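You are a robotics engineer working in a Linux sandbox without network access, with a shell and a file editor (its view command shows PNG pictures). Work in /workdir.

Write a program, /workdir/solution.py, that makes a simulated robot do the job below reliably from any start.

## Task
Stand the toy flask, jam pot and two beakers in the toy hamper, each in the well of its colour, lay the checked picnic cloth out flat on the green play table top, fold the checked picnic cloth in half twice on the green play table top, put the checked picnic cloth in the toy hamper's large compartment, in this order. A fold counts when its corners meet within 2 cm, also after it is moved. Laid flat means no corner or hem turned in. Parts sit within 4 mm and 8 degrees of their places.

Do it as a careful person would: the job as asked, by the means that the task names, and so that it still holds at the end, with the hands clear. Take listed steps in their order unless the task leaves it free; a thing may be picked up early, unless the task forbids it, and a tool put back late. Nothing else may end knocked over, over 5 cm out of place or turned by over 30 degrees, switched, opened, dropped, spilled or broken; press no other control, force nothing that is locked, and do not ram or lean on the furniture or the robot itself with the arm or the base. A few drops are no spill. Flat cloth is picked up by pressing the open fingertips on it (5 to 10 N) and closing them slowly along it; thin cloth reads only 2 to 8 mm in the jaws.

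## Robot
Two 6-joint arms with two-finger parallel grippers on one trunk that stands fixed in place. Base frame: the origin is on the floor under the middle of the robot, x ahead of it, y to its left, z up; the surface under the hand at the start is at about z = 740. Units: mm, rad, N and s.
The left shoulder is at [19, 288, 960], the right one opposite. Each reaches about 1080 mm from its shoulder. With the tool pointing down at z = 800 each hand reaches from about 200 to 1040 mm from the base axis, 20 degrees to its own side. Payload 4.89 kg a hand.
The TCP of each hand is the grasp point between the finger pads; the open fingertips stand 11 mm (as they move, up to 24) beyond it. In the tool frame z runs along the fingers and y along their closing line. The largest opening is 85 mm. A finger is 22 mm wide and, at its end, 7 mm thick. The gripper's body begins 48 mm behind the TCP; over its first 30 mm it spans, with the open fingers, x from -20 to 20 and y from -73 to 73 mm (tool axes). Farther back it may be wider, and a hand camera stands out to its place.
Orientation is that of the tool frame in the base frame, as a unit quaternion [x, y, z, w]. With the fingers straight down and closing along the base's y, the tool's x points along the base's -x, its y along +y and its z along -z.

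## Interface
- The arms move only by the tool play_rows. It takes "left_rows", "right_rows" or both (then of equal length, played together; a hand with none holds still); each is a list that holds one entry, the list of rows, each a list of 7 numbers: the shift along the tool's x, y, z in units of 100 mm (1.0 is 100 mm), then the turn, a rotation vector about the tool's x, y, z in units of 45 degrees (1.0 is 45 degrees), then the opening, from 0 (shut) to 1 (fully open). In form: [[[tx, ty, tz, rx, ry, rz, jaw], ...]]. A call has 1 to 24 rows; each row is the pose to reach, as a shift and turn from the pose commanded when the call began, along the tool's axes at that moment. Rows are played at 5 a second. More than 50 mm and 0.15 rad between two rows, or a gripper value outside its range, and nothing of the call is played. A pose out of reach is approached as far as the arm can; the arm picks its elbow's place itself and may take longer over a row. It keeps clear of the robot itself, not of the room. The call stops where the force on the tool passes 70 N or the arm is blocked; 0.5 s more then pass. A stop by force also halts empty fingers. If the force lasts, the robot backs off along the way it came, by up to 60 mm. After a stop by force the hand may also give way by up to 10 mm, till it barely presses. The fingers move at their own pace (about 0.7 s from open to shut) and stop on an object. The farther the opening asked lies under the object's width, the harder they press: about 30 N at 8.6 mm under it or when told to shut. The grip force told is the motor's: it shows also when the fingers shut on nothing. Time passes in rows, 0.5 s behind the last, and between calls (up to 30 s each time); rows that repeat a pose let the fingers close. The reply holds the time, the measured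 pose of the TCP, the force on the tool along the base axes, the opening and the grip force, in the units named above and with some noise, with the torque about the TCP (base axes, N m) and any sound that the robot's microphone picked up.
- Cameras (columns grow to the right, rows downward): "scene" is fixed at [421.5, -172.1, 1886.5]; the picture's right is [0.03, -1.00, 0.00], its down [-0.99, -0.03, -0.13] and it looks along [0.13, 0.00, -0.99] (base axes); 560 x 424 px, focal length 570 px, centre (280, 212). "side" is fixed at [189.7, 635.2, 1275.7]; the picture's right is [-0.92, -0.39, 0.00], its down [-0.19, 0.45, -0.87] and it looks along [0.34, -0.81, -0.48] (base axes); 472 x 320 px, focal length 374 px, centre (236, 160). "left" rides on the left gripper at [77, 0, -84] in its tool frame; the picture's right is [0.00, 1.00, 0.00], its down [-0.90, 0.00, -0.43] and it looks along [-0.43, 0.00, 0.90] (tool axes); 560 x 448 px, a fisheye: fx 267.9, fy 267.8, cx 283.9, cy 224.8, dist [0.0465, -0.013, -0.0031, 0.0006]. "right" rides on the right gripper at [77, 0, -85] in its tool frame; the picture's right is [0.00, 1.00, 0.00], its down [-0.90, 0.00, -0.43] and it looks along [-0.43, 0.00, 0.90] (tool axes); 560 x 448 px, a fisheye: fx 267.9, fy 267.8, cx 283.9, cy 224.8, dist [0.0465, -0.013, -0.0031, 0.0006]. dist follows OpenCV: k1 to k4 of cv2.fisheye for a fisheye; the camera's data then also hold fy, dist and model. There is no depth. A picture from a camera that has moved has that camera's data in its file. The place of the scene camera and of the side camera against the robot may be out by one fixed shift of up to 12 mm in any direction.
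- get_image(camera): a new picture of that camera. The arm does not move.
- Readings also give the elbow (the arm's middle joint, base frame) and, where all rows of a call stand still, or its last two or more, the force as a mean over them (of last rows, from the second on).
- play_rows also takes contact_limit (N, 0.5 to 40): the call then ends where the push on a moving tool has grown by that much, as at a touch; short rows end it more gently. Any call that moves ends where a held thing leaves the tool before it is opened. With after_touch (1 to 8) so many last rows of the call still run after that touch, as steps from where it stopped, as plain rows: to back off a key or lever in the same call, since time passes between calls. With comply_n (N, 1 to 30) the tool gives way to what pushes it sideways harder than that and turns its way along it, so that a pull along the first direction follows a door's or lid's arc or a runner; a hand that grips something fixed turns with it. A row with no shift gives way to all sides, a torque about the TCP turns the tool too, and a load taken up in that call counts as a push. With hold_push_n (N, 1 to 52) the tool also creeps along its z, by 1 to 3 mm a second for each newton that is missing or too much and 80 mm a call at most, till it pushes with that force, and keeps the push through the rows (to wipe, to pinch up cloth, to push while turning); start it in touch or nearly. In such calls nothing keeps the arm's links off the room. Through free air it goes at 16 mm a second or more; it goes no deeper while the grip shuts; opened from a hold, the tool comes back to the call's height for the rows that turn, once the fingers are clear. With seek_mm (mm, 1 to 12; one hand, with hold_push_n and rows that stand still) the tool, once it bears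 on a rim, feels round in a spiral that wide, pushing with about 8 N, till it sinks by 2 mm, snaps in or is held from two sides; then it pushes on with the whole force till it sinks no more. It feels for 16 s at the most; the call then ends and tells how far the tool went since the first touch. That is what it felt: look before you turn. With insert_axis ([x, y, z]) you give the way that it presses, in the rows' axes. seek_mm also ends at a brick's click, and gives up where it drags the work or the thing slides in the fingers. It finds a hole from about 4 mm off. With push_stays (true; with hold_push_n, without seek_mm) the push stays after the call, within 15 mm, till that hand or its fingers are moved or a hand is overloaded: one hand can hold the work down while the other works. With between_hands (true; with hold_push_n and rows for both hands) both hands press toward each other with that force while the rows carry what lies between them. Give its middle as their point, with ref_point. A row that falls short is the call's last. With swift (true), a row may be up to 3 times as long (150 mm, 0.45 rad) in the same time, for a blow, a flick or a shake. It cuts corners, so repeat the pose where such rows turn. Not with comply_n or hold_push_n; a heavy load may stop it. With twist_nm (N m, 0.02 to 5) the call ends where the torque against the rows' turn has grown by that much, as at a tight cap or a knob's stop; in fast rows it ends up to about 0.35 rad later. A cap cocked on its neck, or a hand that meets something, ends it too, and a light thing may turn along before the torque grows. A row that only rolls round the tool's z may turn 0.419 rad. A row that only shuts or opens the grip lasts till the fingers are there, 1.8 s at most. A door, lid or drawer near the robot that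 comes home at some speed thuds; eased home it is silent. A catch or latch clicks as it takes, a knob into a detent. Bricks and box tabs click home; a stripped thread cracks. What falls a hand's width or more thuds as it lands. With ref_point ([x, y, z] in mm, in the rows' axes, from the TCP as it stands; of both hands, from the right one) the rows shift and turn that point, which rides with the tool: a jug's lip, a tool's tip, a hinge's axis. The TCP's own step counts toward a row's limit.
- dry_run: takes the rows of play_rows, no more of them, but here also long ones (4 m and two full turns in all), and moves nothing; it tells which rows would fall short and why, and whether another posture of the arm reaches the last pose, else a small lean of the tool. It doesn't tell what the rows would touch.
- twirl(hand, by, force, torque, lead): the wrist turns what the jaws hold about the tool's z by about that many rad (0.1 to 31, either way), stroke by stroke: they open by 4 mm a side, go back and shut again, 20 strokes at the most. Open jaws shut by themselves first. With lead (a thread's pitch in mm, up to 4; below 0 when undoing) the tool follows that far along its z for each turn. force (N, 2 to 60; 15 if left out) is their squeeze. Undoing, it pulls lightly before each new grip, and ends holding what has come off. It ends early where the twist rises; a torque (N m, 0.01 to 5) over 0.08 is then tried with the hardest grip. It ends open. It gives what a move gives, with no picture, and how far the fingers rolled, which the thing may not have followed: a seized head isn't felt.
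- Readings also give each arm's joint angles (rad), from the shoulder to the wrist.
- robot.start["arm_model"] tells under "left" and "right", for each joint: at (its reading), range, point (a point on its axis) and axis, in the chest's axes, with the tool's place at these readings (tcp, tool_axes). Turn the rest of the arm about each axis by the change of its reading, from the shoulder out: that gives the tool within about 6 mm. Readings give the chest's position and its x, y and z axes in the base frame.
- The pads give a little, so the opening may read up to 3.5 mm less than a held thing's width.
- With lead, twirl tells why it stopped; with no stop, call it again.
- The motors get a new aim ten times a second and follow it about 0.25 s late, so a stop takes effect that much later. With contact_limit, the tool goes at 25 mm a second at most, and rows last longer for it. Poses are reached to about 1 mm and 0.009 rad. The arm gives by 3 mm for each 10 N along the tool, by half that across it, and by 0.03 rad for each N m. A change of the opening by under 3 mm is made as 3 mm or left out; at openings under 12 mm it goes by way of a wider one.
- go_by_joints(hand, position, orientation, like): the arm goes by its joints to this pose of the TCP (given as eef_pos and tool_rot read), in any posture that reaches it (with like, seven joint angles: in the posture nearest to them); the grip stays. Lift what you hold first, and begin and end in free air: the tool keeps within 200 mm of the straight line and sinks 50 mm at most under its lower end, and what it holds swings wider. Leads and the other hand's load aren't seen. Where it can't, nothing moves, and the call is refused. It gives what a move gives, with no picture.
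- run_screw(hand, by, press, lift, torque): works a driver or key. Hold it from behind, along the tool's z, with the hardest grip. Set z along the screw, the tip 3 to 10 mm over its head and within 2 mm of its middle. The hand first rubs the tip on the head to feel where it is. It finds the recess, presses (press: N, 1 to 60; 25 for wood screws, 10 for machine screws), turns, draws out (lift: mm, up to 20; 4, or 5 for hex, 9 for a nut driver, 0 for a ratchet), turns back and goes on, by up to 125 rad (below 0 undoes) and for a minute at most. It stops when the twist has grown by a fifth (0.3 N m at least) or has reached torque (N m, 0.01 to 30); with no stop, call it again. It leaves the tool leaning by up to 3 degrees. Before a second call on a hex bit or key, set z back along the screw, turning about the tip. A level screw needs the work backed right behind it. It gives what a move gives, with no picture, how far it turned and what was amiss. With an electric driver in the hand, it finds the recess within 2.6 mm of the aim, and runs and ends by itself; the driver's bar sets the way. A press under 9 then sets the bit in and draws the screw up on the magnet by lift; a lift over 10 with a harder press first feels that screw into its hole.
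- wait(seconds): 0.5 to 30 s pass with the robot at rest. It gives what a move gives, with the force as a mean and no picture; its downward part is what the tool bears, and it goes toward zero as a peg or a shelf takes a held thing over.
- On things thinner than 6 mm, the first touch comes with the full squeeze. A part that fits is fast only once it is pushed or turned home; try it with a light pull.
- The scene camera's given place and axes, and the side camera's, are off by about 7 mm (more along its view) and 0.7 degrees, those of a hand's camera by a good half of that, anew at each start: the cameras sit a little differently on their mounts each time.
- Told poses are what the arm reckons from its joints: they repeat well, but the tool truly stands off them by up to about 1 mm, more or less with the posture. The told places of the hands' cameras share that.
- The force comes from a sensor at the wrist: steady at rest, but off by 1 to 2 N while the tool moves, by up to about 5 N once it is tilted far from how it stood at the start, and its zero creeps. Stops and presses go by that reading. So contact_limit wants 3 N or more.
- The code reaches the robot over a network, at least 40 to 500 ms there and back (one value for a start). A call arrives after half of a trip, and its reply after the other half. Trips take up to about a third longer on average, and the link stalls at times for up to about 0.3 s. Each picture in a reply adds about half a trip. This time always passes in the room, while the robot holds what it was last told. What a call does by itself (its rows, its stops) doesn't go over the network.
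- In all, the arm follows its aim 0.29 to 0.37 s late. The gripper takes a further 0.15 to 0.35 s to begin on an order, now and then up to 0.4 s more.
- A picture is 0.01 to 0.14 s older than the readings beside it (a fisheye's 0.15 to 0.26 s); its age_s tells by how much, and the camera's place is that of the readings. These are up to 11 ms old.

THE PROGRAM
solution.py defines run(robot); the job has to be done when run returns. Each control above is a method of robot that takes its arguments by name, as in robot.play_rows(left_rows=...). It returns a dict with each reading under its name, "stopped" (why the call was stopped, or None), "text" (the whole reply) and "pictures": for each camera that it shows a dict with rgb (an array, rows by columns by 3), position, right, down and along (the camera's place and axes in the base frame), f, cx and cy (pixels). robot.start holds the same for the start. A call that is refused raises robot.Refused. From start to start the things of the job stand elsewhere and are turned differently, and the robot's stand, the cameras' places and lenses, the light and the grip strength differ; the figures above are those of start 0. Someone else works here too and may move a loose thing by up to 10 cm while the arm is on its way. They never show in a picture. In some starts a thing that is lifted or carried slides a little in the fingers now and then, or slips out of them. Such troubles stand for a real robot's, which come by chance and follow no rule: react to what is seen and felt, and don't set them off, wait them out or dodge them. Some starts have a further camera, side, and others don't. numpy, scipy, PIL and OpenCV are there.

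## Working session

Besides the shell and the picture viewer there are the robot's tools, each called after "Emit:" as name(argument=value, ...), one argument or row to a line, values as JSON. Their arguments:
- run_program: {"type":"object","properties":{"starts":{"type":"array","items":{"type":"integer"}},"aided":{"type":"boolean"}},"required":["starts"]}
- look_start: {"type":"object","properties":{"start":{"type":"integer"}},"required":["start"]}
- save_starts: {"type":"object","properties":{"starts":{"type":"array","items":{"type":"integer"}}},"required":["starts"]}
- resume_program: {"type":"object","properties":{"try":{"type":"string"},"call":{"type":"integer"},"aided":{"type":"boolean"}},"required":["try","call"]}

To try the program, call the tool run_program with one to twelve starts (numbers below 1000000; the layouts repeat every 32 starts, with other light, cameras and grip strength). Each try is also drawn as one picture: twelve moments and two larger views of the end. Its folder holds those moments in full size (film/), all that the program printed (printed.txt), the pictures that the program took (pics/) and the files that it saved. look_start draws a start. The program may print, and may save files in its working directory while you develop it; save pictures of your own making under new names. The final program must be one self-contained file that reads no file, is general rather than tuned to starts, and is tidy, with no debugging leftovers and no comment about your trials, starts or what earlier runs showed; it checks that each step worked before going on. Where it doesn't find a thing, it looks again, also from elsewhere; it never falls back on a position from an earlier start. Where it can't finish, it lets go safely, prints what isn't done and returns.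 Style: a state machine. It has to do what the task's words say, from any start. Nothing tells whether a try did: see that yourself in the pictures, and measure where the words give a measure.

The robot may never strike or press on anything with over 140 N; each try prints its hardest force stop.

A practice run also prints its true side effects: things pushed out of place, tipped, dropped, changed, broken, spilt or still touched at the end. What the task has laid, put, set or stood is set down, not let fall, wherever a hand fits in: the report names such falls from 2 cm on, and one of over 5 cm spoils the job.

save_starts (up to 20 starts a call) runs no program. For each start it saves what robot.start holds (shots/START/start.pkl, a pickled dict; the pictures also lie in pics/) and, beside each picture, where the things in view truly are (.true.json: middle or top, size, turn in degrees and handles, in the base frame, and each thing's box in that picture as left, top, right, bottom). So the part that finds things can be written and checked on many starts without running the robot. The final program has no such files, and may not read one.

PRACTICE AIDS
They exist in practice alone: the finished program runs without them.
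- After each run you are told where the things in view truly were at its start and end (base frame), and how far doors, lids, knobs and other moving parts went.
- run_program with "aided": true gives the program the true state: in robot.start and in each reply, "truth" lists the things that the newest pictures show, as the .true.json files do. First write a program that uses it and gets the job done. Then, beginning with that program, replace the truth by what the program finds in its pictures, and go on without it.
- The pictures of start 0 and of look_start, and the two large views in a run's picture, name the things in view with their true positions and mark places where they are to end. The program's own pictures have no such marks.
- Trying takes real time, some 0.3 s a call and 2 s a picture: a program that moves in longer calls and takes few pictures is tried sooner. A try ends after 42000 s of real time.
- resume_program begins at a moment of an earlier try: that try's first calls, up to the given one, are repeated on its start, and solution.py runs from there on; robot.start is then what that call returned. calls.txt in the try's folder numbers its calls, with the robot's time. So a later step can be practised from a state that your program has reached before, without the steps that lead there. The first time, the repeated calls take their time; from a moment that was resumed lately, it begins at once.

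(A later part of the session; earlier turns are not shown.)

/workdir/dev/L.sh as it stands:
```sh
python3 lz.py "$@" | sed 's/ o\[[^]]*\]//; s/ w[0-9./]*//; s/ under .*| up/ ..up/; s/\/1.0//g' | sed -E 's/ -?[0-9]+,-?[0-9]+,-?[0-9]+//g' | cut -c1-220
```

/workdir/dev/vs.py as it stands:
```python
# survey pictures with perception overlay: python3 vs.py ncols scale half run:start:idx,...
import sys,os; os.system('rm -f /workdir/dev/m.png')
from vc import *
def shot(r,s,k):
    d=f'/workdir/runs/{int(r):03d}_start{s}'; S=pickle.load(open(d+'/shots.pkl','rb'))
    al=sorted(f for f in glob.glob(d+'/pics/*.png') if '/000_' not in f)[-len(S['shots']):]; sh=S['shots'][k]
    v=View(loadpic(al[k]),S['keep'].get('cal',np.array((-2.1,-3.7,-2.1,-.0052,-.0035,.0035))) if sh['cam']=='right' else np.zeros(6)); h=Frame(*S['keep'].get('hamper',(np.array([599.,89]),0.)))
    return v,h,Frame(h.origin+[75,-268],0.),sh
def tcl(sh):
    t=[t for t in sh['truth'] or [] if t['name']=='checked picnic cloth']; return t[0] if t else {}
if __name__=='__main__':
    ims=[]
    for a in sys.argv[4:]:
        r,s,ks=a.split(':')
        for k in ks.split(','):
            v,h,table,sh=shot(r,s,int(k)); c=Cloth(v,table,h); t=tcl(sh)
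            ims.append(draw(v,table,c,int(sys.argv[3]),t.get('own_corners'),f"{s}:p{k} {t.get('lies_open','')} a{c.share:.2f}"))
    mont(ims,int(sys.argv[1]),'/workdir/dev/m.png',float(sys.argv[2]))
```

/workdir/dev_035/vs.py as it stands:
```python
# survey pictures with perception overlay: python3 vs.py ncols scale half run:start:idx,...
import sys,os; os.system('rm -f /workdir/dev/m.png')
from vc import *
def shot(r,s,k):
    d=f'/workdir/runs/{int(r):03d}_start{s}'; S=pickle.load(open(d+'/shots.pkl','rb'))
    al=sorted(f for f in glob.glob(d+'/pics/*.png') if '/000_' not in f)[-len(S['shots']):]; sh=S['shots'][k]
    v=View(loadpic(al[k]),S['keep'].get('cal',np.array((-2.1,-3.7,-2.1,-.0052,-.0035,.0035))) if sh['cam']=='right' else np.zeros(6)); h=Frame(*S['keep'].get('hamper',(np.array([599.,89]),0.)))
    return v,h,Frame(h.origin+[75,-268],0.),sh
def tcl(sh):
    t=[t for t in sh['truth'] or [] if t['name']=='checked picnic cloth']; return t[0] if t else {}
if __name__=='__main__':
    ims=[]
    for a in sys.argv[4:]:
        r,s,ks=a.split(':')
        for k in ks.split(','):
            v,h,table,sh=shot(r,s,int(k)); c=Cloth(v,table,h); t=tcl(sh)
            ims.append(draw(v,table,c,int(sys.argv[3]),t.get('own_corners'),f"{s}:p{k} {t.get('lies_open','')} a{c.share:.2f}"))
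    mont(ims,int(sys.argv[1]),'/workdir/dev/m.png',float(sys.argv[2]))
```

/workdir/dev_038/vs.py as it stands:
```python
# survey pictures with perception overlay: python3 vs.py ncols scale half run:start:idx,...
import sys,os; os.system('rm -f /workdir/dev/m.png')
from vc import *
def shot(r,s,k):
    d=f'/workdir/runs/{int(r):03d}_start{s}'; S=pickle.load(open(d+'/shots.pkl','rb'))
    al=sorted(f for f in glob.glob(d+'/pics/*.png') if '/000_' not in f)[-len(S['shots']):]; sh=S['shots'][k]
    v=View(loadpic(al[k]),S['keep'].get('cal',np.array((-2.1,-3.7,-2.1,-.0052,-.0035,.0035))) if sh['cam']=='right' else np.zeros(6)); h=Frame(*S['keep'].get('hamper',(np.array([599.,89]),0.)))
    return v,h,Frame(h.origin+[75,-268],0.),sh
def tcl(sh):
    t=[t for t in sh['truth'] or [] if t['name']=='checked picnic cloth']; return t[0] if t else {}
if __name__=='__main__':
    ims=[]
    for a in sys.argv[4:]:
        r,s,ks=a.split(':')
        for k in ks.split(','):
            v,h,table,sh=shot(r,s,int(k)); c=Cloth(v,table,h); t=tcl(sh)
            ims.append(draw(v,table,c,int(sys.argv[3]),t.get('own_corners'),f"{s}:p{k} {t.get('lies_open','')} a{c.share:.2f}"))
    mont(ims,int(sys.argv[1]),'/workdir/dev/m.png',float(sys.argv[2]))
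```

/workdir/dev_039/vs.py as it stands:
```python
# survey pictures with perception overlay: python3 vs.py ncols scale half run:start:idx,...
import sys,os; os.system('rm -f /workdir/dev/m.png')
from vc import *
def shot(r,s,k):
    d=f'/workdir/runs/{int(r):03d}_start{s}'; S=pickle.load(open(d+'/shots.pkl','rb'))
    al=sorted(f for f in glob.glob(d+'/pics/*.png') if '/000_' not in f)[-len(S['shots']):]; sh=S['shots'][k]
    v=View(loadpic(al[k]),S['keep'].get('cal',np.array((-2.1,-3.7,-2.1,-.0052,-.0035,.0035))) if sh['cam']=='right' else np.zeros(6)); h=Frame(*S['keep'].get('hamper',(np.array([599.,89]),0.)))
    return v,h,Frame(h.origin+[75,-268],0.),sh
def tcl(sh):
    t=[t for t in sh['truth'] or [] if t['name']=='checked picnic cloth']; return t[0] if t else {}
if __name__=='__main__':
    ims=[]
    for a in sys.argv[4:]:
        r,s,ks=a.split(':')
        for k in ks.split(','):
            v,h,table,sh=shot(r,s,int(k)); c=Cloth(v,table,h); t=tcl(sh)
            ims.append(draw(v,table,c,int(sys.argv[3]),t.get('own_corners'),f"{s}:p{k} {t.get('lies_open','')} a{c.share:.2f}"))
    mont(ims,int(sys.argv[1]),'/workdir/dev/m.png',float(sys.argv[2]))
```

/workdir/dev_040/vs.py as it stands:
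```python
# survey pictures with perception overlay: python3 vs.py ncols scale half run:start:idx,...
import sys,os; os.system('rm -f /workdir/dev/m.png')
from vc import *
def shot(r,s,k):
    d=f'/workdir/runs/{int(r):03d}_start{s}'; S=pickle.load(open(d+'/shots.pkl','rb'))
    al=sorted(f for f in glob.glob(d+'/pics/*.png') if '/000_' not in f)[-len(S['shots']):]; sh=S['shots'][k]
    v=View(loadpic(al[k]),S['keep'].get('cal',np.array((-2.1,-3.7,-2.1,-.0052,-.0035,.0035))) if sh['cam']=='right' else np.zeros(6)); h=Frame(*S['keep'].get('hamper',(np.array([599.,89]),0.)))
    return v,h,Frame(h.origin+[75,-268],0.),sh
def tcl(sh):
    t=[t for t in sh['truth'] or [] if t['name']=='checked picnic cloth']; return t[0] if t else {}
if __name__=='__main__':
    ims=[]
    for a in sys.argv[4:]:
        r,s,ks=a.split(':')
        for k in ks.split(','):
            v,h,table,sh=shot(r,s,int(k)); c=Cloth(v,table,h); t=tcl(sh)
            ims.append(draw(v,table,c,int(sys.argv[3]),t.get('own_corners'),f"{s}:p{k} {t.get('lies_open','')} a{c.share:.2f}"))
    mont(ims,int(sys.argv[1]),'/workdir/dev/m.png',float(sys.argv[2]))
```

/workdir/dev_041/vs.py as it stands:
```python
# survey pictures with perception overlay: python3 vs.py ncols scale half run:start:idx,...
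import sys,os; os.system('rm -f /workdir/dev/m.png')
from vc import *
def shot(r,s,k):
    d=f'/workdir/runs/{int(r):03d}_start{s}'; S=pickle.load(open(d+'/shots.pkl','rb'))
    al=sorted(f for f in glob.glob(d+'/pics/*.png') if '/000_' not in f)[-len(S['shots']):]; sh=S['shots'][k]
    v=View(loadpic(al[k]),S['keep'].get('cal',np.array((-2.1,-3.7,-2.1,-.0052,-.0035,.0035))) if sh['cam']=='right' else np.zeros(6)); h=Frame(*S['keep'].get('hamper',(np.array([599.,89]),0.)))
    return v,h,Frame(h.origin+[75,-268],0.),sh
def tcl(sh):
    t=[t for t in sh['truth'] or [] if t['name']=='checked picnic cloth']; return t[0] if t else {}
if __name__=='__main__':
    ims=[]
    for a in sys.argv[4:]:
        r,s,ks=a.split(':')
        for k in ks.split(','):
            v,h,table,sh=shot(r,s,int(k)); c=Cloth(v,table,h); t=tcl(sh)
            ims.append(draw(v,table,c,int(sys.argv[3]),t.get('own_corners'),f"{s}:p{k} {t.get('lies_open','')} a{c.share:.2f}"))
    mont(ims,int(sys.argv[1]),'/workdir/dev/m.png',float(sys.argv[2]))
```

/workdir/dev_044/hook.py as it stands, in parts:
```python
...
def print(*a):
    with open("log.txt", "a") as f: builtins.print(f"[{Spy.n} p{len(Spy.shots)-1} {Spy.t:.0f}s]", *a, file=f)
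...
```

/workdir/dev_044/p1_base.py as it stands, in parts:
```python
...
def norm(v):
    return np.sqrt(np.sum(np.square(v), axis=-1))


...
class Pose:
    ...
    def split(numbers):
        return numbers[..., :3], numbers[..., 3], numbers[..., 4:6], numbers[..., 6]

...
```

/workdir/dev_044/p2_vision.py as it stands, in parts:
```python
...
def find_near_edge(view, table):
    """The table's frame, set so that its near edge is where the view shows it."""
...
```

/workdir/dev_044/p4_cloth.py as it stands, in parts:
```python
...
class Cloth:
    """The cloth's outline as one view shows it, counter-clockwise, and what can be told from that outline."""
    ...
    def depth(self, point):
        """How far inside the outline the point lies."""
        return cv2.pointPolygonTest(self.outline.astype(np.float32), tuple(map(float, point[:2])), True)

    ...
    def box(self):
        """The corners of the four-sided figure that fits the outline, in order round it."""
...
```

View /workdir/dev/m.png

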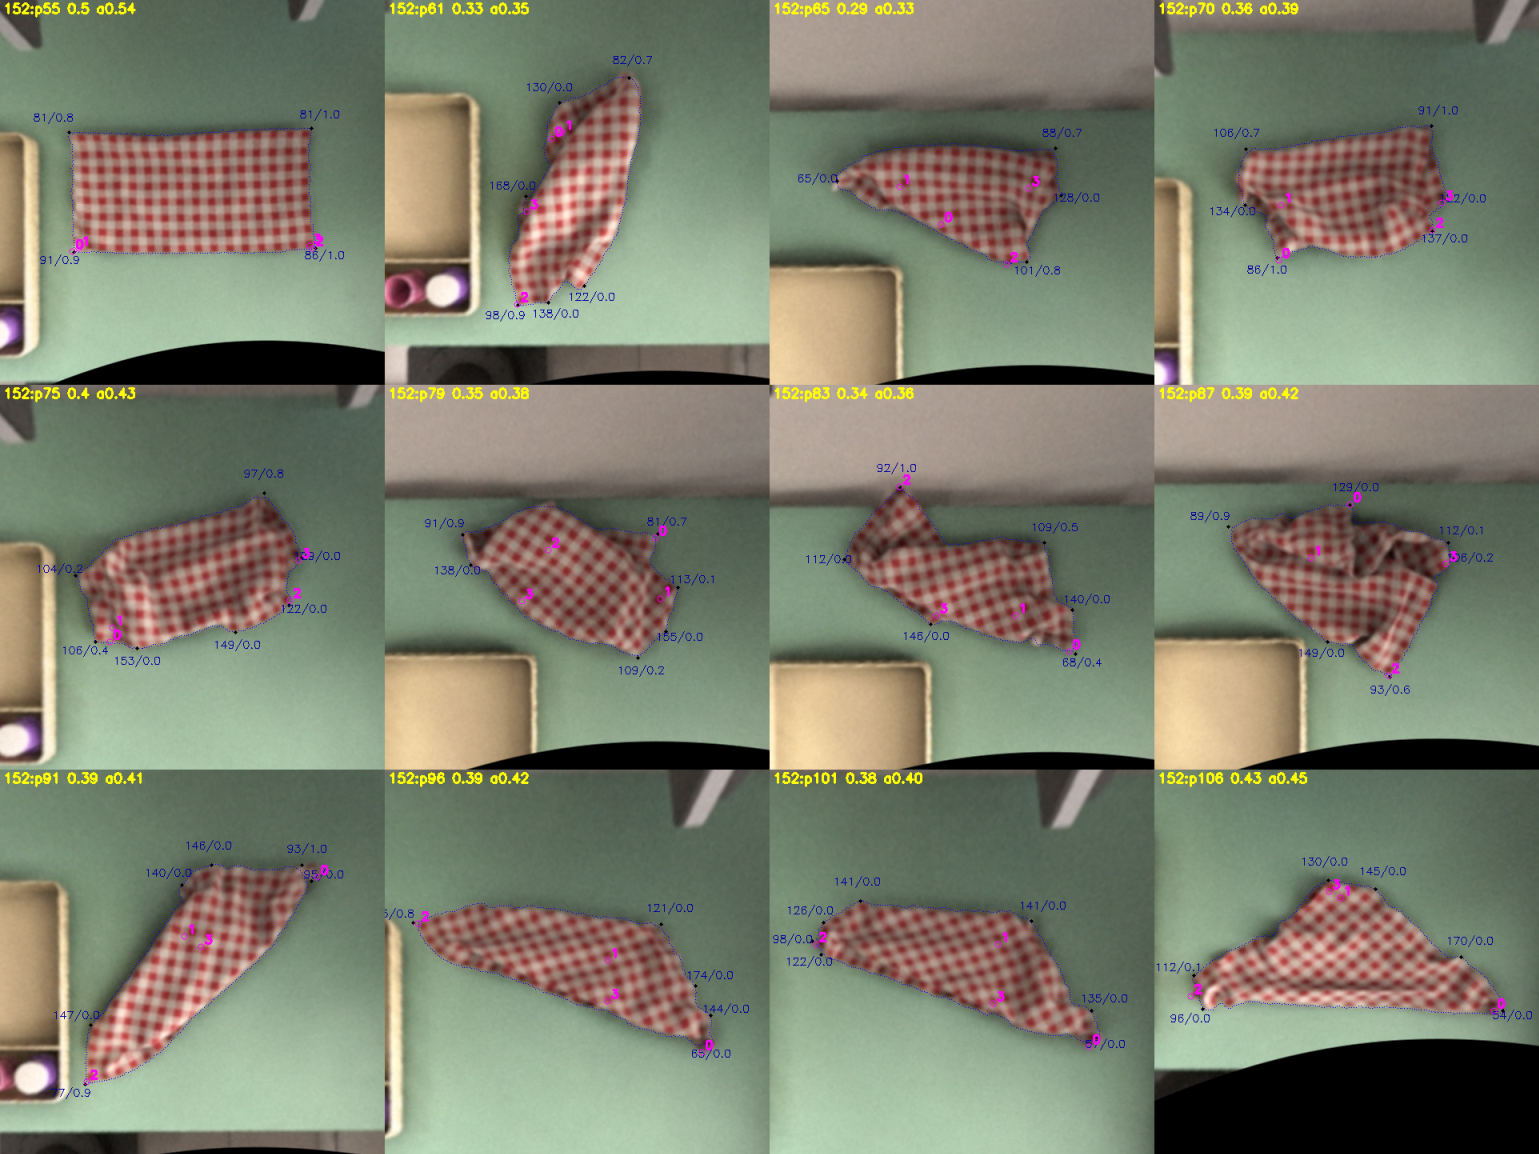

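```bash
cd /workdir/dev; cat > f7.py <<'E'
import sys,re; A=sys.argv[1:]; sys.argv=sys.argv[:1]
from vs import *
rows=[]
for r in A:
  for f in sorted(glob.glob(f'/workdir/runs/{r}_start*/log.txt')):
    s=f.split('start')[1].split('/')[0]; L=open(f).read().split('\n')
    for i,l in enumerate(L):
        if '== FOLD_ONCE' in l:
            k0=[int(x.split()[1][1:]) for x in L[:i] if ' SEE ' in x][-1]
            nx=[x for x in L[i:] if ' SEE ' in x or 'SPREAD' in x][:2]
            if len(nx)<2 or 'SPREAD' not in nx[1]: continue
            k1=int(nx[0].split()[1][1:])
            v,h,table,sh=shot(r,s,k0); table=find_near_edge(v,table); c=Cloth(v,table,h); C0=np.array(tcl(sh)['own_corners'])
            C1=np.array(tcl(shot(r,s,k1)[3])['own_corners']); D=norm(C1[:,None]-C1)+1e3*np.eye(4)
            short=[-c.depth(c.box[norm(c.box-p[:2]).argmin()]) for p in C0]
            off=[norm(c.box-p[:2]).min() for p in C0]
            for a in range(4):
                b=D[a].argmin()
                if C0[a,0]<C0[b,0]-200: rows.append((D[a,b],f'{r}:{s}:{k0}',short[a],off[a],C0[a,2]-740,short[b],off[b],C0[b,2]-740,*(C1[a]-C1[b])))
for x in sorted(rows)[::-1]: print('%4.0f %-12s near short %4.1f off %2.0f z %2.0f | far short %4.1f off %2.0f z %2.0f | d %3.0f %3.0f %3.0f'%x)
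E
python3 f7.py 041 043 044 | head -90
```

```text
  28 043:130:64   near short  2.1 off  2 z  3 | far short  4.6 off  4 z  1 | d -28   3   2
  20 043:120:70   near short  8.5 off 16 z 21 | far short  2.7 off  3 z  1 | d   8  -8  16
  18 041:64:42    near short  6.6 off 15 z 19 | far short  1.2 off  6 z  3 | d   1   5  17
  17 043:175:56   near short  6.3 off 10 z  2 | far short  5.1 off  3 z  1 | d  -1  17   1
  17 041:67:42    near short  3.8 off  5 z  1 | far short -0.2 off  1 z  1 | d -12 -12   1
  17 044:172:60   near short  8.7 off 10 z  8 | far short  0.2 off  3 z  5 | d   4 -13  10
  16 044:172:115  near short  5.7 off 10 z 10 | far short -1.7 off  4 z  5 | d  -1 -12  10
  15 041:48:60    near short  7.2 off  9 z  2 | far short  6.1 off 10 z  4 | d  -8 -13  -1
  15 043:137:60   near short  8.2 off 13 z 14 | far short  5.3 off  7 z  3 | d   3  -3  14
  14 043:96:72    near short  1.3 off  2 z  9 | far short  5.2 off  4 z  1 | d   0   9  11
  14 043:97:115   near short -0.2 off  3 z  1 | far short  2.5 off  5 z  1 | d  13   4  -1
  13 041:100:56   near short  2.9 off  6 z 10 | far short  2.7 off  2 z  1 | d   2   3  13
  13 044:160:64   near short  3.5 off  4 z  1 | far short  3.0 off  5 z  1 | d  -7 -11   1
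  13 044:160:116  near short  4.2 off 13 z 15 | far short  1.6 off  3 z  3 | d   4  -5  11
  12 041:98:55    near short  0.4 off  3 z  1 | far short  2.6 off  4 z  4 | d  -1  12   1
  12 044:160:64   near short  6.3 off  6 z 10 | far short  2.1 off  5 z  6 | d  -4  -2  11
  12 043:101:89   near short  6.0 off 12 z 14 | far short  4.4 off  4 z  1 | d  -3  -3  11
  12 044:169:50   near short  8.1 off 11 z  7 | far short  3.1 off  4 z  4 | d   2  -9   7
  11 044:172:60   near short  0.9 off  2 z  1 | far short  4.2 off  9 z  3 | d  -7  -8   0
  10 041:48:60    near short -1.8 off  4 z  4 | far short  0.9 off  3 z  8 | d  -1 -10   3
  10 044:172:115  near short  2.3 off  4 z  3 | far short  4.0 off  6 z  8 | d  -3  -8   6
  10 041:98:99    near short  1.3 off  1 z  1 | far short  0.5 off  2 z  4 | d  -1 -10   2
  10 044:206:64   near short  3.1 off  4 z  2 | far short  4.8 off  7 z  4 | d  -4  -6   7
  10 043:96:102   near short  5.2 off  9 z  3 | far short -0.5 off  1 z  9 | d  -9   2   4
  10 043:97:115   near short  3.4 off  7 z  1 | far short  8.7 off 13 z  5 | d  -6   8   0
  10 041:105:46   near short  3.6 off  7 z 11 | far short  2.7 off  8 z  3 | d   2  -3   9
   9 041:98:55    near short  0.0 off  3 z  7 | far short  5.9 off  8 z  1 | d  -4   5   7
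   9 041:67:42    near short  5.9 off  5 z  1 | far short  3.6 off  3 z  1 | d  -5  -8   0
   9 044:169:100  near short  3.1 off  4 z  1 | far short -0.8 off  3 z  1 | d  -1  -9   2
   9 041:67:71    near short  4.0 off  4 z  1 | far short  5.2 off  6 z  1 | d   1   9   1
   9 043:94:63    near short  9.4 off  8 z  1 | far short  4.4 off  4 z  1 | d  -1  -9   0
   9 044:152:53   near short  6.8 off  7 z  1 | far short  4.0 off  5 z  1 | d   4  -8   1
   9 041:67:110   near short  0.9 off  1 z  6 | far short  4.6 off  7 z  8 | d  -5  -2   7
   9 044:160:116  near short  4.0 off  5 z  3 | far short  4.9 off  6 z  2 | d  -2  -8   3
   9 041:142:114  near short  4.1 off  7 z  4 | far short  3.2 off 12 z 12 | d  -2   8   3
   9 043:175:56   near short -3.2 off  6 z  1 | far short  5.0 off  4 z  1 | d  -5   7   0
   8 044:164:66   near short  4.4 off  3 z  1 | far short  1.6 off  4 z  1 | d   1  -8   2
   8 043:96:102   near short  2.4 off  5 z  1 | far short  5.6 off  5 z  1 | d  -2  -8   0
   8 043:101:58   near short  4.1 off 13 z  9 | far short  1.0 off  0 z  2 | d   1  -4   7
   8 044:165:46   near short  4.7 off  6 z  9 | far short  8.5 off 14 z  3 | d   0  -1   8
   8 041:62:65    near short  3.9 off  3 z  1 | far short  6.9 off  5 z  1 | d  -8   1   0
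   8 041:48:102   near short  1.9 off  4 z  5 | far short  0.6 off  5 z  9 | d  -6  -1   5
   7 044:164:66   near short  2.9 off  4 z  5 | far short  6.5 off  9 z  8 | d  -1  -4   6
   7 041:48:102   near short  1.7 off  3 z  5 | far short  4.2 off  6 z  5 | d  -1  -4   6
   7 041:142:114  near short  4.5 off  8 z  1 | far short  6.0 off  6 z  1 | d  -2   7   0
   7 044:165:46   near short  5.2 off  4 z  1 | far short  3.9 off  6 z  1 | d   0  -7   1
   7 043:132:49   near short  2.9 off  2 z  1 | far short -1.5 off  5 z  4 | d   0   7   1
   7 041:67:110   near short  5.4 off  7 z  4 | far short  6.7 off 11 z  9 | d   1  -3   6
   6 044:169:50   near short  0.7 off  4 z  5 | far short  1.3 off  5 z  1 | d   0  -4   5
   6 043:96:72    near short  5.6 off  5 z  2 | far short  7.6 off  5 z  1 | d   1   6   2
   6 043:132:49   near short  4.9 off  4 z  1 | far short  4.6 off  8 z  6 | d   0   4   5
   6 044:163:50   near short  7.6 off  7 z  4 | far short  4.8 off  2 z  1 | d   0   2   6
   6 043:130:64   near short  1.4 off  1 z  1 | far short  1.3 off  7 z  3 | d   2   6   0
   6 043:97:43    near short  5.3 off  6 z  1 | far short  0.8 off  3 z  4 | d   2  -5   3
   6 041:98:99    near short  3.5 off  1 z  4 | far short  1.9 off  6 z  1 | d   0  -6   1
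   6 043:137:60   near short  4.0 off  6 z  1 | far short  0.8 off  2 z  2 | d  -5   3   1
   6 043:101:58   near short  5.1 off  4 z  1 | far short  0.5 off  5 z  5 | d   3  -5   1
   6 041:62:65    near short  5.9 off  4 z  1 | far short  2.3 off  4 z  4 | d   3   5   1
   6 044:182:48   near short  2.7 off  6 z  1 | far short -1.5 off  3 z  6 | d  -5   3   0
   6 044:169:100  near short  1.1 off  6 z  3 | far short  4.0 off  4 z  1 | d  -4  -3   3
   6 043:130:87   near short  0.8 off  4 z  1 | far short  5.7 off  8 z  1 | d  -5   3   0
   6 043:140:109  near short  9.0 off 10 z  1 | far short  5.6 off  4 z  1 | d   4  -4   0
   6 043:140:109  near short  2.2 off  7 z  1 | far short  3.6 off  2 z  1 | d   4  -4   0
   5 043:99:40    near short  6.4 off  5 z  1 | far short  3.1 off  5 z  1 | d   2  -5   1
   5 043:120:70   near short  1.9 off  6 z  1 | far short  2.3 off  5 z  4 | d  -5   2   0
   5 041:64:42    near short  3.7 off  3 z  1 | far short  4.8 off  3 z  1 | d  -5  -1   1
   5 043:101:89   near short  2.1 off  3 z  1 | far short  1.0 off  4 z  7 | d  -3   4   0
   5 044:190:58   near short  5.8 off  4 z  1 | far short  0.9 off  3 z  2 | d   2   4   2
   5 043:140:46   near short  3.2 off  7 z  5 | far short  6.3 off  6 z  4 | d  -3   2   3
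   5 041:100:56   near short  5.4 off  3 z  1 | far short  8.7 off  9 z  1 | d  -2   4   1
   4 044:152:53   near short  3.1 off  5 z  3 | far short  4.6 off  5 z  1 | d  -3  -3   1
   4 043:97:43    near short  2.7 off  3 z  1 | far short  4.9 off  7 z  1 | d  -3  -2   2
   4 041:105:46   near short  1.7 off  3 z  1 | far short  4.0 off  4 z  3 | d  -4  -1   0
   4 043:99:40    near short  3.8 off  5 z  1 | far short  4.0 off  7 z  2 | d   3   2   1
   4 043:94:63    near short  5.3 off  3 z  1 | far short  3.1 off  4 z  3 | d  -3  -2   0
   4 043:130:87   near short  7.1 off  7 z  1 | far short  4.5 off  6 z  3 | d   2   3   0
   3 044:190:58   near short  2.2 off  1 z  1 | far short  3.9 off  4 z  3 | d  -3   0   1
   3 043:140:46   near short  6.5 off  7 z  1 | far short  0.8 off 10 z  3 | d  -1   3   0
   3 044:182:48   near short  3.5 off  3 z  3 | far short  4.8 off  8 z  1 | d   0  -3   0
   3 044:162:66   near short  3.9 off  4 z  1 | far short -0.6 off 10 z  1 | d   2  -2   1
   3 044:163:50   near short  1.4 off  2 z  1 | far short  2.7 off  1 z  2 | d  -2  -2   0
   2 044:206:64   near short  6.3 off 17 z  1 | far short  4.5 off  4 z  3 | d   2   1   1
   2 044:162:66   near short  8.2 off  7 z  1 | far short  7.0 off  4 z  1 | d   0   2   1
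   2 041:67:71    near short  5.6 off  3 z  1 | far short  3.2 off  4 z  1 | d  -2  -1   0
```

```bash
cd /workdir/dev; sh L.sh 044 207 172; for r in 043:175 041:143 040:111; do sh L.sh ${r%:*} ${r#*:}; done
```

```text
--- 207 >p25 .3^65
105s LAY -/0.9  c1.0 @119 >p29 .35^48
163s LAY 1  c0.9 @104 >p33 .47^33
223s LAY 1 -/0.0  c5.3 @90 str194 >p38 .63^30
291s LAY 1/0.0 0  c5.4 @-90 str183 >p44 .92^25 273 u27 z4 P--E:40 >p45 .95^18 279 u25 z5 P-0 >p46 .96^11 285 u29 z5 U-:28 >p47 .96^10 291 u29 z4 U3:6 >p48 .96^10 291 u38 z4
427s LAY 2 3  c6.9 @89 >p50 .95^15 286 u28 z4 P--E >p51 .98^12 291 u28 z4 U-:27 >p52 .98^10 293 u30 z3
496s LAY 2 3  c7.6 @89 >p54 .95^15 287 u25 z4 P-0:40 >p55 .96^11 287 u36 z4
559s LAY - 2  c6.6 @-180 >p57 .93^16 284 u33 z2
603s LAY 2 3  c7.3 @89 >p59 .94^15 277 u27 z2 P-0 >p60 .96^14 284 u24 z2 P2- >p61 .96^14 289 u26 z2 P-0 >p62 .96^9 289 u28 z2 P--E:70 >p63 .96^9 290 u29 z2 U-:29 >p64 .96^8 291 u29 z2
731s LAY 0 -/0.0  c6.7 @-105 str238 !! the cloth has slipped out of the jaws >p66 .26^32
788s LAY -  c0.9 @104 >p70 .37^31
841s LAY 2/0.9  c1.0 @119 >p74 .28^36
908s LAY 0/0.8  c1.2 @104 >p78 .34^45
967s LAY 2/0.7  c1.0 @104 >p82 .41^40
1019s LAY 0  c1.0 @120 >p86 .39^31
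1081s LAY 0 -/0.0  c4.9 @-90 str243 >p91 .38^29
1154s Not done: lay the cloth out flat; fold the cloth in half; fold the cloth in half again; put the cloth in the hamper.
--- 172 >p26 .23^58
122s LAY 3/0.9  c1.0 @150 >p30 .38^39
170s LAY 1  c0.9 @119 >p34 .32^38
233s LAY - 1  c4.3 @-165 str197 >p39 .67^35
315s LAY - 3  c3.6 @0 str184 >p45 .81^27 231 u8 z24 P-- >p47 .88^28 244 u16 z8 P30 >p48 .89^28 252 u16 z7 P30 >p49 .87^29 257 u17 z8 P12 >p50 .89^29 252 u16 z6 P-1 >p51 .91^21 258 u11 z6 U-:7 >p53 .89^17 242 u12 z6
469s LAY 3 2  c5.6 @-90 w3.2 >p56 .92^18 285 u48 z1
528s LAY 0 3  c3.1 @0 >p58 .97^8 283 u14 z7 U1:13 >p60 .97^8 282 u8 z8
584s FOLD1 c0.5 @0 >p62 .5^11 S17 b7.0 sl >p65 .51^10 S15 sl >p67 .51^10 S17
    ..up p73 0 ^144 | down p75 [2.0, 1.7] ^25 >p78 .26^18 S19 b4.0 S10x
727s LAY -  c0.7 @119 >p84 .24^39
769s LAY 2  c0.9 @119 >p88 .26^46
819s LAY -/0.0  c0.6 @119 >p92 .37^47
865s LAY 3/0.5  c1.0 @119 >p96 .46^31
912s LAY -/0.0 -/0.0  c2.5 @0 str225 >p101 .71^25
972s LAY 3/0.0 0  c2.9 @0 str223 >p104 .9^18 267 u25 z11 P2-:70 >p105 .93^14 282 u12 z11 P30 >p107 .94^12 286 u10 z11 P01 >p109 .94^12 283 u8 z11 P23:70 >p111 .95^12 285 u8 z11 P30 >p113 .95^11 287 u6 z11 P12 >p115 .95^1
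1130s FOLD1 c0.6 @0 >p117 .5^15 S16 b10.0 sl >p120 .5^14 S17 sl >p122 .51^14 S20
    ..up p128 0 ^143 | down p130 [2.0, 2.0] ^24 >p133 .26^22 S22 b8.0 sl >p136 .27^23 S20 sl >p138 .27^18 S20
    under p142 [62.1, 50.5] ^18 | shut p144 [6.7, 3.5] ^17 | down p146 [2.9, 3.2] ^37
1346s END open 0.26 top 23 [0.9, 0.78, 0.77, 0.87] share 0.25 [147. 147. 142. 144.] unev 8.4 [-9.7 -6.4] S24

--- 175 >p25 .3^65
113s LAY -  c0.9 @119 >p29 .35^49
170s LAY 2  c1.0 @105 >p33 .38^29
228s LAY 2  c1.1 @120 >p37 .54^24
287s LAY 3 2/0.2  c2.9 @90 str185 >p42 .76^33 P-3:70 >p43 .83^30 243 u28 z2 P-- >p44 .93^10 279 u10 z1 P--E:40 >p46 .96^8 283 u9 z2 P21 >p48 .95^10 282 u9 z2 P10 >p50 .96^9 286 u7 z2 U0:6 >p52 .96^9 288 u9 z2 U1:9 >p54 .
499s FOLD1 c1.3 @0 >p58 .48^17 S17 b15.0
545s LAY 2  c0.7 @120 >p64 .5^24
599s LAY 0/0.0 -/0.0  c5.2 @-104 str275 >p69 .49^24 >p70 .49^24
674s LAY 3  c0.8 @105 >p74 .45^36
735s LAY 3 -/0.0  c7.6 @-164 str248 >p79 .65^20
806s LAY 3 0  c7.1 @90 >p83 .75^33 P21 >p84 .78^25 P3-:40 >p85 .84^18 248 u34 z3
900s LAY 3 0  c6.5 @89 >p87 .84^18 253 u30 z9 P-1 >p88 .84^17 261 u27 z8 P03 >p89 .85^17 257 u26 z7 P3- >p90 .86^18 260 u25 z7 P21 >p91 .85^17 256 u27 z7 P1-E:70 >p92 .87^17 256 u29 z7 P03 >p93 .87^17 254 u28 z7 P-- >p94
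1078s LAY 3 -/0.4  c5.7 @-179 str206 >p97 .84^21 244 u16 z7 P-1 >p98 .87^17 258 u27 z4
1163s Not done: lay the cloth out flat; fold the cloth in half; fold the cloth in half again; put the cloth in the hamper.

--- 143 !! the yellow beaker is not between the jaws >p28 .3^65
114s LAY -/0.9  c0.9 @119 >p32 .33^50
170s LAY 2/0.9  c1.0 @104 >p36 .27^33
223s LAY -/0.9 -/0.0  c4.6 @-90 str176 >p41 .41^40
292s LAY 0  c0.8 @119 >p45 .49^28
338s LAY 0 -/0.0  c5.2 @-180 str307 >p50 .52^27
402s LAY -  c1.0 @104 >p54 .4^26
463s LAY -/0.8  c1.3 @119 !! stopped in row 12 (right hand): the held thing left the tool; the comm >p57 .22^75
508s LAY -  c1.4 @119 >p61 .41^32
563s LAY - -/0.0  c5.3 @89 str209 >p66 .6^37
623s LAY -/0.4 1/0.3  c4.6 @-90 str97 >p72 .61^34
695s LAY -/0.5 -  c5.0 @-180 str194 >p77 .64^22
766s LAY -/0.0 1/0.0  c5.3 @-90 str120 >p83 .7^25
839s LAY - -/0.1  c5.5 @-180 str184 >p89 .67^24
907s LAY - -/0.8  c7.6 @-180 >p93 .67^22
973s LAY - -/0.7  c4.9 @-180 str183 >p98 .62^29
1049s LAY 2  c0.9 @119 >p102 .35^29
1092s LAY 0/0.1  c1.0 @104 >p106 .35^38
1152s Not done: lay the cloth out flat; fold the cloth in half; fold the cloth in half again; put the cloth in the hamper.

--- 111 >p25 .3^65
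96s LAY -/0.9  c0.9 @119 >p29 .34^44
152s LAY -/0.7  c0.9 @119 >p33 .43^43
210s LAY -/0.9 -/0.1  c5.5 @89 str176 >p38 .59^35
273s LAY -/0.7  c0.8 @119 >p42 .52^40
336s LAY 0  c1.0 @104 >p46 .38^34
391s LAY -/0.2  c0.8 @119 >p50 .28^46
456s LAY -  c0.9 @119 >p54 .29^38
509s LAY 3  c0.9 @119 >p58 .54^32
560s LAY 1/0.1  c0.9 @119 >p62 .54^33
619s LAY 3  c1.2 @104 >p66 .52^30
671s LAY 1  c1.0 @104 >p70 .55^30
730s LAY 3  c1.0 @119 >p74 .56^30
787s LAY 1  c1.0 @104 >p78 .46^33
838s LAY -  c1.0 @119 >p82 .53^29
891s LAY 1  c1.1 @119 >p86 .44^32
941s LAY -  c1.0 @104 >p90 .52^30
993s LAY 1/0.7  c0.9 @120 >p94 .54^32
1053s LAY 3/0.9  c1.0 @104 >p98 .53^35
1111s Not done: lay the cloth out flat; fold the cloth in half; fold the cloth in half again; put the cloth in the hamper.
```

```bash
cd /workdir/dev; cat hems2.py hl.py; cat p1_base.py
```

```text
# why the left-hem comb fails: python3 hems2.py direction run:start:idx,..
import sys; A=sys.argv[1:]; sys.argv=sys.argv[:1]
from vs import *
exec(open('p5_plan.py').read()+open('p6_job.py').read())
why=Counter()
def is_clear(self,poses,stations):
    path = path_through(poses, [{}, *stations], 25.0)
    gap = gap_between(*(Posture(hand, path[hand]).balls for hand in HANDS)) - self.SPARE
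    sl=dict(gap=gap,**{h:self.slack(h,path[h]) for h in HANDS}); ok=True
    for k,s in sl.items():
        if s.min()<min(0,s[0]-2):
            i=s.argmin(); ok=False
            why[k+('P' if k!='gap' and Posture(k,path[k][i]).slack<0 else '')+'%d/10'%(10*i/len(s))+' z%d'%(round((path[LEFT].tip[i,2]-740)/50)*50)]+=1
    why['ok' if ok else 'no']+=1
    return ok
Room.is_clear=is_clear
P=Room.plan; C=Room.carrying
def carrying(self,*a): why['try']+=1; return C(self,*a)
def plan(self,ways,start,places,hold):
    why.clear(); p=P(self,ways,start,places,hold)
    if hold.dip: print('   ways',len(ways),np.round([sum(g.cost for g in w.values()) for w in ways[:6]],1),'places',[(round(c,1),int(np.degrees(f.yaw))) for c,f in places][:3],'->',p and round(p.cost,1),dict(why))
    return p
Room.plan=plan; Room.carrying=carrying
for a in A[1:]:
    r,s,ks=a.split(':')
    for k in map(int,ks.split(',')):
        v,h,table,sh=shot(r,s,k); table=find_near_edge(v,table); c=Cloth(v,table,h)
        job=Job.__new__(Job); job.room=room=Room(table,h); room.stood=list(TOYS); job.cloth=c
        promise,cs=max(((p,cs) for p,cs in job.choices(c,False) if len(cs)==2 and abs(wrap(bearing((cs[0].point+cs[1].point)/2-c.centre)-np.radians(float(A[0]))))<.5),key=lambda e:e[0])
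        print(s,k,job.is_taut_hem(cs)); list(job.spreading_plans(c,cs))
import glob,re,sys
out=[]
for r in sys.argv[1:]:
  for f in sorted(glob.glob(f'/workdir/runs/{r}_start*/log.txt')):
    L=[l for l in open(f) if ' SEE ' in l and 'share' in l and float(re.search(r'share (\S+)',l)[1])>.93]
    if L: out.append('%s:%s:%s'%(r,f.split('start')[1].split('/')[0],re.search(r' p(\d+) ',L[-1])[1]))
print(' '.join(out))
"""Packs the toy hamper: four toys into their wells, then the picnic cloth, laid flat and folded twice.

The cloth is always handled in one way: a ridge is pinched up, lifted till the cloth hangs, and drawn down a
slope so that the cloth settles behind it. Held at two neighbouring corners it comes down flat; held on its
middle line it comes down folded in half.

Lengths are in mm and angles in rad. Hands are aimed by their tip, the point between the ends of the shut fingers.
"""
from collections import Counter, namedtuple
from contextlib import suppress
from enum import Enum
from functools import cached_property, partial
from itertools import combinations, islice, permutations, product

import cv2
import numpy as np
from scipy.ndimage import gaussian_filter1d
from scipy.optimize import least_squares
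from scipy.spatial.transform import Rotation

LEFT, RIGHT = HANDS = ("left", "right")
SIDE = {LEFT: 1.0, RIGHT: -1.0}
UP = np.array([0.0, 0.0, 1.0])
LEVEL_AXES = np.eye(3)[:2]

# The robot
TIP = 24.0
FULL_OPENING = 85.0
FINGER_HALF_WIDTH = 11.0
ARM_GIVE = 0.33
ARM_BASE = {LEFT: np.array([60.0, 420.0, 960.0]), RIGHT: np.array([60.0, -420.0, 960.0])}
UPPER_ARM, FOREARM, WRIST_LINK, WRIST_OFFSET, WRIST_TO_TIP = 425.0, 392.0, 100.0, 134.0, 266.0
SHORTEST_STRETCH, LONGEST_STRETCH = 200.0, 810.0
WIDEST_ROLL = 2.9
CHEST_HALF = np.array([160.0, 520.0])
CAMERA_MOUNT = np.array([77.0, 0.0, -84.0 - TIP])

# The table, which stands in a corner of the room, with a deeper one to its left
TABLE_Z = 740.0
TABLE_HALF = np.array([250.0, 410.0])
GAP_TO_BACK_WALL, GAP_TO_SIDE_WALL, GAP_TO_SILL, SILL_Z = 5.0, 25.0, -15.0, 855.0
NEIGHBOUR_CORNER = np.array([-355.0, 408.0])
TRAVEL_Z = TABLE_Z + 105

# The hamper, in its own frame
HAMPER_HALF = np.array([130.0, 100.0])
HAMPER_FLOOR_Z, WELL_RIM_Z, HAMPER_RIM_Z = TABLE_Z + 4, TABLE_Z + 18, TABLE_Z + 30
WELL_ROW_X, WELL_RADIUS = -97.0, 18.5
COMPARTMENT, COMPARTMENT_HALF = np.array([31.0, 0.0]), np.array([94.0, 96.0])
HAMPER_WALLS = [((x, 0), (2, 100)) for x in (-128, -65, 128)] + [((0, y), (130, 2)) for y in (-98, 98)]

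# The cloth
CLOTH_SIDE, CHECK_PERIOD = 290.0, 19.7
FOLD_PINCH, CORNER_PINCH, CORNER_INSET = 34.0, 46.0, 35.0
OPEN_END_OVERHANG, FOLD_OVERHANG, GRIP_OFF_EDGE = 18.5, 27.0, 12.5


class Trouble(Exception):
    """A step did not go as planned; the state machine looks again and goes on from what it sees."""


# ---------------------------------------------------------------------------------------- geometry

def norm(v):
    return np.sqrt(np.sum(np.square(v), axis=-1))


def unit(v):
    v = np.asarray(v, float)
    return v / np.maximum(norm(v), 1e-9)[..., None]


def at(point, z):
    """The point, or the points, put at height z."""
    x, y = np.moveaxis(np.asarray(point, float)[..., :2], -1, 0)
    return np.stack(np.broadcast_arrays(x, y, z), axis=-1)


def heading(angle):
    return np.stack([np.cos(angle), np.sin(angle)], axis=-1)


def bearing(v):
    return np.arctan2(v[..., 1], v[..., 0])


def left_of(v):
    return np.stack([-v[..., 1], v[..., 0]], axis=-1)


def wrap(angle):
    return (angle + np.pi) % (2 * np.pi) - np.pi


def ramp(value, low, high):
    return np.clip((value - low) / (high - low), 0.0, 1.0)


def turn(vector):
    """The matrix, or the matrices, of the rotation vector."""
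    vector = np.array(vector, float)
    return Rotation.from_rotvec(vector.reshape(-1, 3)).as_matrix().reshape(vector.shape + (3,))


def spaced(polygon, spacing, measured=None):
    """Points at even steps round the polygon; the steps may be measured on another picture of it."""
    measured = polygon if measured is None else measured
    lengths = np.concatenate([[0.0], np.cumsum(norm(np.roll(measured, -1, axis=0) - measured))])
    steps = np.arange(0.0, lengths[-1], spacing)
    return np.column_stack([np.interp(steps, lengths, [*column, column[0]]) for column in np.transpose(polygon)])


def side_middles(polygon):
    return (polygon + np.roll(polygon, -1, axis=0)) / 2


class Frame(namedtuple("Frame", "origin yaw")):
    """Level axes with x along the heading yaw and y to the left of it."""

    def world(self, local):
        local, ahead = np.asarray(local, float), heading(self.yaw)
        return self.origin + local[..., :1] * ahead + local[..., 1:2] * left_of(ahead)

    def local(self, world):
        offset, ahead = np.asarray(world, float)[..., :2] - self.origin, heading(self.yaw)
        return np.stack([offset @ ahead, offset @ left_of(ahead)], axis=-1)

    def beyond(self, half, world):
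        """How far the points lie outside the rectangle of that half size; below zero inside it."""
        return np.max(np.abs(self.local(world)) - half, axis=-1)


def rotated(v, angle):
    return Frame(np.zeros(2), angle).world(v)


# ---------------------------------------------------------------------------------------- the arms

class Pose:
    """A hand's pose and opening, or an array of them.

    With no lean the fingers point down and close across the heading yaw. The lean is a level vector: the way
    that the fingers are swung and the angle of that swing.
    """

    def __init__(self, tip, yaw, lean=(0.0, 0.0), opening=FULL_OPENING):
        columns = [*np.moveaxis(np.asarray(tip, float), -1, 0), yaw, *np.moveaxis(np.asarray(lean), -1, 0), opening]
        self.numbers = np.stack(np.broadcast_arrays(*columns), axis=-1)
        self.tip, self.yaw, self.lean, self.opening = self.split(self.numbers)

    @staticmethod
    def split(numbers):
        return numbers[..., :3], numbers[..., 3], numbers[..., 4:6], numbers[..., 6]

    def __getitem__(self, index):
        return Pose(*self.split(self.numbers[index]))

    def but(self, **changes):
        return Pose(**{"tip": self.tip, "yaw": self.yaw, "lean": self.lean, "opening": self.opening, **changes})

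    def shifted(self, shift):
        return self.but(tip=self.tip + shift)

    @cached_property
    def rot(self):
        ahead = heading(self.yaw)
        upright = np.stack([at(-ahead, 0.0), at(left_of(ahead), 0.0), at(0 * ahead, -1.0)], axis=-1)
        return turn(at(-left_of(self.lean), 0.0)) @ upright

    @property
    def lower_fingertip(self):
        drawn_back = 13 * (self.opening / FULL_OPENING) ** 2
        return self.tip + self.rot @ (0.0, -np.sign(self.rot[2, 1]) * self.opening / 2, -drawn_back)


PARKED = {LEFT: Pose((500, 440, 980), -0.6), RIGHT: Pose((520, -370, 1000), 0.3)}


def shifted(station, shifts):
    return {hand: pose.shifted(shifts[hand]) for hand, pose in station.items()}


def path_through(poses, stations, step):
    """Row by row, the poses by hand that lead straight from each station to the next."""
    rows = {hand: [] for hand in poses}
    for station in stations:
        goals = {hand: station.get(hand, pose) for hand, pose in poses.items()}
        shift, swing, lean, _ = Pose.split(np.array([goals[hand].numbers - poses[hand].numbers for hand in poses]))
        count = int(np.ceil(max(1.0, *(norm(shift) / step), *((np.abs(swing) + norm(lean)) / 0.13))))
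        for hand, goal in goals.items():
            rows[hand].append(np.linspace(poses[hand].but(opening=goal.opening).numbers, goal.numbers, count + 1)[1:])
        poses = goals
    return {hand: Pose(*Pose.split(np.vstack(rows[hand]))) for hand in poses}


class Posture:
    """Where an arm's links are when its hand has a given pose, as a chain of balls."""

    # Finger balls: distance behind the tip, offset when shut, and offset for each mm of opening
    FINGERS = ((14, 3, 0.5), (58, 22, 0.35), (87, 42, 0.12))
    RADII = np.array([13, 13, 18, 18, 23, 23, 24, 25, 40, 42, 46, 52, 50, 52, 50, 56, 48, 46, 50, 66,
                      100, 80, 80, 75, 105], float)
    FINGERTIPS, HAND, HAND_AND_WRIST = 4, 11, 16

    def __init__(self, hand, pose):
        base, tip = ARM_BASE[hand], pose.tip
        across, closing, along = np.moveaxis(pose.rot, -1, 0)
        centre = tip - WRIST_TO_TIP * along
        distance = np.maximum(norm((centre - base)[..., :2]), WRIST_OFFSET + 1)
        angle = bearing(centre - base) + SIDE[hand] * np.arcsin(WRIST_OFFSET / distance)
        out, inward = at(heading(angle), 0.0), at(-SIDE[hand] * left_of(heading(angle)), 0.0)

        def raised(line):
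            return unit(UP * np.sum(line * out, axis=-1, keepdims=True) - out * line[..., 2:])

        link = raised(along)
        second = centre - WRIST_LINK * link
        first = second - WRIST_OFFSET * inward
        stretch, line = norm(first - base), unit(first - base)
        reach = np.minimum((UPPER_ARM ** 2 - FOREARM ** 2 + stretch ** 2) / (2 * stretch), UPPER_ARM)[..., None]
        elbow = base + reach * line + np.sqrt(UPPER_ARM ** 2 - reach ** 2) * raised(line)
        roll = np.arctan2(np.sum(link * closing, axis=-1), -np.sum(link * across, axis=-1))
        roll = angle - pose.yaw + wrap(roll - angle + pose.yaw)
        self.slack = np.min([stretch - SHORTEST_STRETCH, LONGEST_STRETCH - stretch, 100 * (WIDEST_ROLL - np.abs(roll)),
                             300 * (0.92 - np.abs(np.sum(along * inward, axis=-1)))], axis=0)
        self.balls = np.stack([
            *(tip - back * along + way * (shut + gain * pose.opening[..., None]) * closing
              for back, shut, gain in self.FINGERS for way in (1, -1)),
            tip + pose.rot @ CAMERA_MOUNT, tip + 50 * across - 138 * along,
            *(tip - back * along for back in (112, 160, 210)),
            centre, (centre + second) / 2, second, (first + second) / 2, first,
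            *(first + (elbow - first) * part for part in (0.25, 0.5, 0.75, 1.0)),
            *(elbow + WRIST_OFFSET * inward + (base - elbow) * part for part in (0.0, 0.25, 0.5, 0.75, 1.0)),
        ], axis=-2)


def gap_between(balls, others, first=0):
    """The room between two arms, from that ball on."""
    distances = norm(balls[..., first:, None, :] - others[..., None, first:, :])
    return np.min(distances - Posture.RADII[first:, None] - Posture.RADII[first:], axis=(-2, -1))


class Arms:
    """The robot's controls in terms of poses in the base frame."""

    ROWS_IN_A_CALL = 24

    def __init__(self, robot):
        self.robot = robot
        self.readings = dict(robot.start)
        self.asked = {hand: min(self.width(hand), FULL_OPENING) for hand in HANDS}
        self.mount_error = np.zeros(6)

    def rot(self, hand):
        return Rotation.from_quat(self.readings[hand + "_tool_rot"]).as_matrix()

    def tcp(self, hand):
        return np.array(self.readings[hand + "_eef_pos"], float)

    def width(self, hand):
        return float(self.readings[hand + "_width"])

    def pose(self, hand):
        rot, joints = self.rot(hand), self.readings[hand + "_joint angles"]
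        lean = unit(rot[:2, 2]) * np.arccos(np.clip(-rot[2, 2], -1, 1))
        yaw, rough_yaw = bearing(-turn(at(left_of(lean), 0.0)) @ rot[:, 0]), SIDE[hand] * (joints[-1] - joints[0])
        return Pose(self.tcp(hand) + TIP * rot[:, 2], rough_yaw + wrap(yaw - rough_yaw), lean, self.asked[hand])

    def poses(self, hands=HANDS):
        return {hand: self.pose(hand) for hand in hands}

    def look(self, camera=RIGHT):
        picture = self.robot.get_image(camera=camera)["pictures"][camera]
        return View(picture, self.mount_error if camera == RIGHT else np.zeros(6))

    def move(self, *stations, step=42.0, hold=0, **options):
        """Goes through the stations, each a Pose by hand, and stays for so many rows; tells of a touch."""
        poses = self.poses([hand for hand in HANDS if any(hand in station for station in stations)])
        path = path_through(poses, [*stations, *[{}] * hold], step)
        for first in range(0, len(next(iter(path.values())).tip), self.ROWS_IN_A_CALL):
            if first and "hold_push_n" in options:
                path = {hand: rows.shifted((self.pose(hand).tip - rows.tip[first - 1]) * UP) for hand, rows in path.items()}
            if self.play({hand: rows[first:first + self.ROWS_IN_A_CALL] for hand, rows in path.items()}, options):
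                return True
        return False

    def play(self, path, options):
        try:
            reply = self.robot.play_rows(**{hand + "_rows": [self.rows(hand, path[hand])] for hand in path}, **options)
        except self.robot.Refused as refusal:
            raise Trouble(f"a move was refused: {refusal}") from refusal
        self.readings.update(reply)
        self.asked.update({hand: float(rows.opening[-1]) for hand, rows in path.items()})
        why = reply["stopped"]
        if why and "contact_limit" in options and "as was asked" in why:
            return True
        if why:
            raise Trouble(why)
        for hand, rows in path.items():
            off = norm(self.pose(hand).tip - rows.tip[-1]) + 150 * np.linalg.norm(self.rot(hand) - rows.rot[-1])
            if off > 14 and "hold_push_n" not in options:
                raise Trouble(f"the {hand} hand fell short of its pose")
        return False

    def rows(self, hand, poses):
        rot = self.rot(hand)
        shifts = (poses.tip - TIP * poses.rot[..., 2] - self.tcp(hand)) @ rot
        turns = Rotation.from_matrix(rot.T @ poses.rot).as_rotvec()
        return np.column_stack([shifts / 100, turns / (np.pi / 4), poses.opening / FULL_OPENING]).round(5).tolist()
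```

```bash
cd /workdir/dev; cat hems.py; python3 hems.py 044:207:48,52,56,64 043:175:54,85 2>&1 | tail -30; for d in 180 -90; do python3 hems2.py $d 044:207:48,52; done 2>&1 | cut -c1-330; python3 vs.py 4 0.8 300 044:207:44,48,52,56
```

```text
# cost of each hem choice for flat cloths: python3 hems.py run:start:idx,..
import sys; A=sys.argv[1:]; sys.argv=sys.argv[:1]
from vs import *
exec(open('p5_plan.py').read()+open('p6_job.py').read())
_p=print
for a in A:
    r,s,ks=a.split(':')
    for k in map(int,ks.split(',')):
        v,h,table,sh=shot(r,s,k); table=find_near_edge(v,table); c=Cloth(v,table,h)
        job=Job.__new__(Job); job.room=room=Room(table,h); room.stood=list(TOYS); job.cloth=c; job.tried=[]; job.cloth=c; job.visits=Counter(); out=[]; t0=time.time()
        for promise,cs in job.choices(c,False):
            if len(cs)==2 and promise>1:
                m=(cs[0].point+cs[1].point)/2-c.centre
                out.append('%d: p%.1f d%d '%(np.degrees(bearing(m)),promise,norm(cs[0].point-cs[1].point))+' '.join('c%.1f@%d%s'%(p.cost,np.degrees(p.goal.yaw),'C' if len(p.lay)>6 else '') for p in job.spreading_plans(c,cs)))
        print(s,k,h.origin.round(),table.local(c.centre).round(),' | '.join(out),'%.0fs'%(time.time()-t0))
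207 48 [851.  33.] [-90. -36.] -91: p2.2 d304  | 0: p2.3 d291  | 173: p1.0 d257 c8.0@89 c6.9@-165 | 0: p3.3 d291  | 90: p3.3 d288 c7.0@89 | -81: p1.9 d251  | -88: p1.3 d293 c6.7@-105 10s
207 52 [851.  33.] [-66. -11.] -85: p2.2 d300 c8.0@-105 | 4: p2.3 d293  | 95: p3.3 d289 c7.6@89 | -175: p1.3 d298 c5.0@-180 | 174: p1.8 d242 c9.4@74 c6.2@-180 | 4: p3.3 d292  | -77: p1.9 d254  8s
207 56 [851.  33.] [-9. 35.]  0s
207 64 [851.  33.] [-71. -24.] -94: p2.2 d296 c6.7@-105 | -3: p2.3 d294  | -3: p3.3 d293  | 178: p1.4 d293 c4.8@-180 | 168: p1.7 d240 c8.8@14 c6.3@-180 | 87: p3.3 d292 c7.6@89 | -86: p1.9 d250 c6.1@-90 9s
175 54 [849.  34.] [-95.   1.] 174: p2.3 d280 c7.5@90 c7.1@-179 | 91: p2.3 d289 c5.9@90 | 174: p3.1 d280 c7.1@-179 c7.5@90 | -3: p3.0 d287  | -92: p3.3 d297 c8.1@-104 | 91: p3.0 d289 c7.0@90 12s
175 85 [849.  34.] [-84. -25.] 178: p2.2 d270 c9.0@90 c6.5@-89 | 90: p2.3 d283 c6.3@90 | 176: p1.3 d261 c7.9@90 c5.4@-89 | 178: p1.3 d273 c9.0@90 c4.8@-89 | 90: p3.2 d282 c6.3@90 | -96: p1.3 d255 c5.8@-89 | -99: p1.2 d241 c6.7@-89 | -3: p2.1 d271  | -6: p2.5 d285  15s
207 48 False
207 52 False
207 48 False
207 52 False
```

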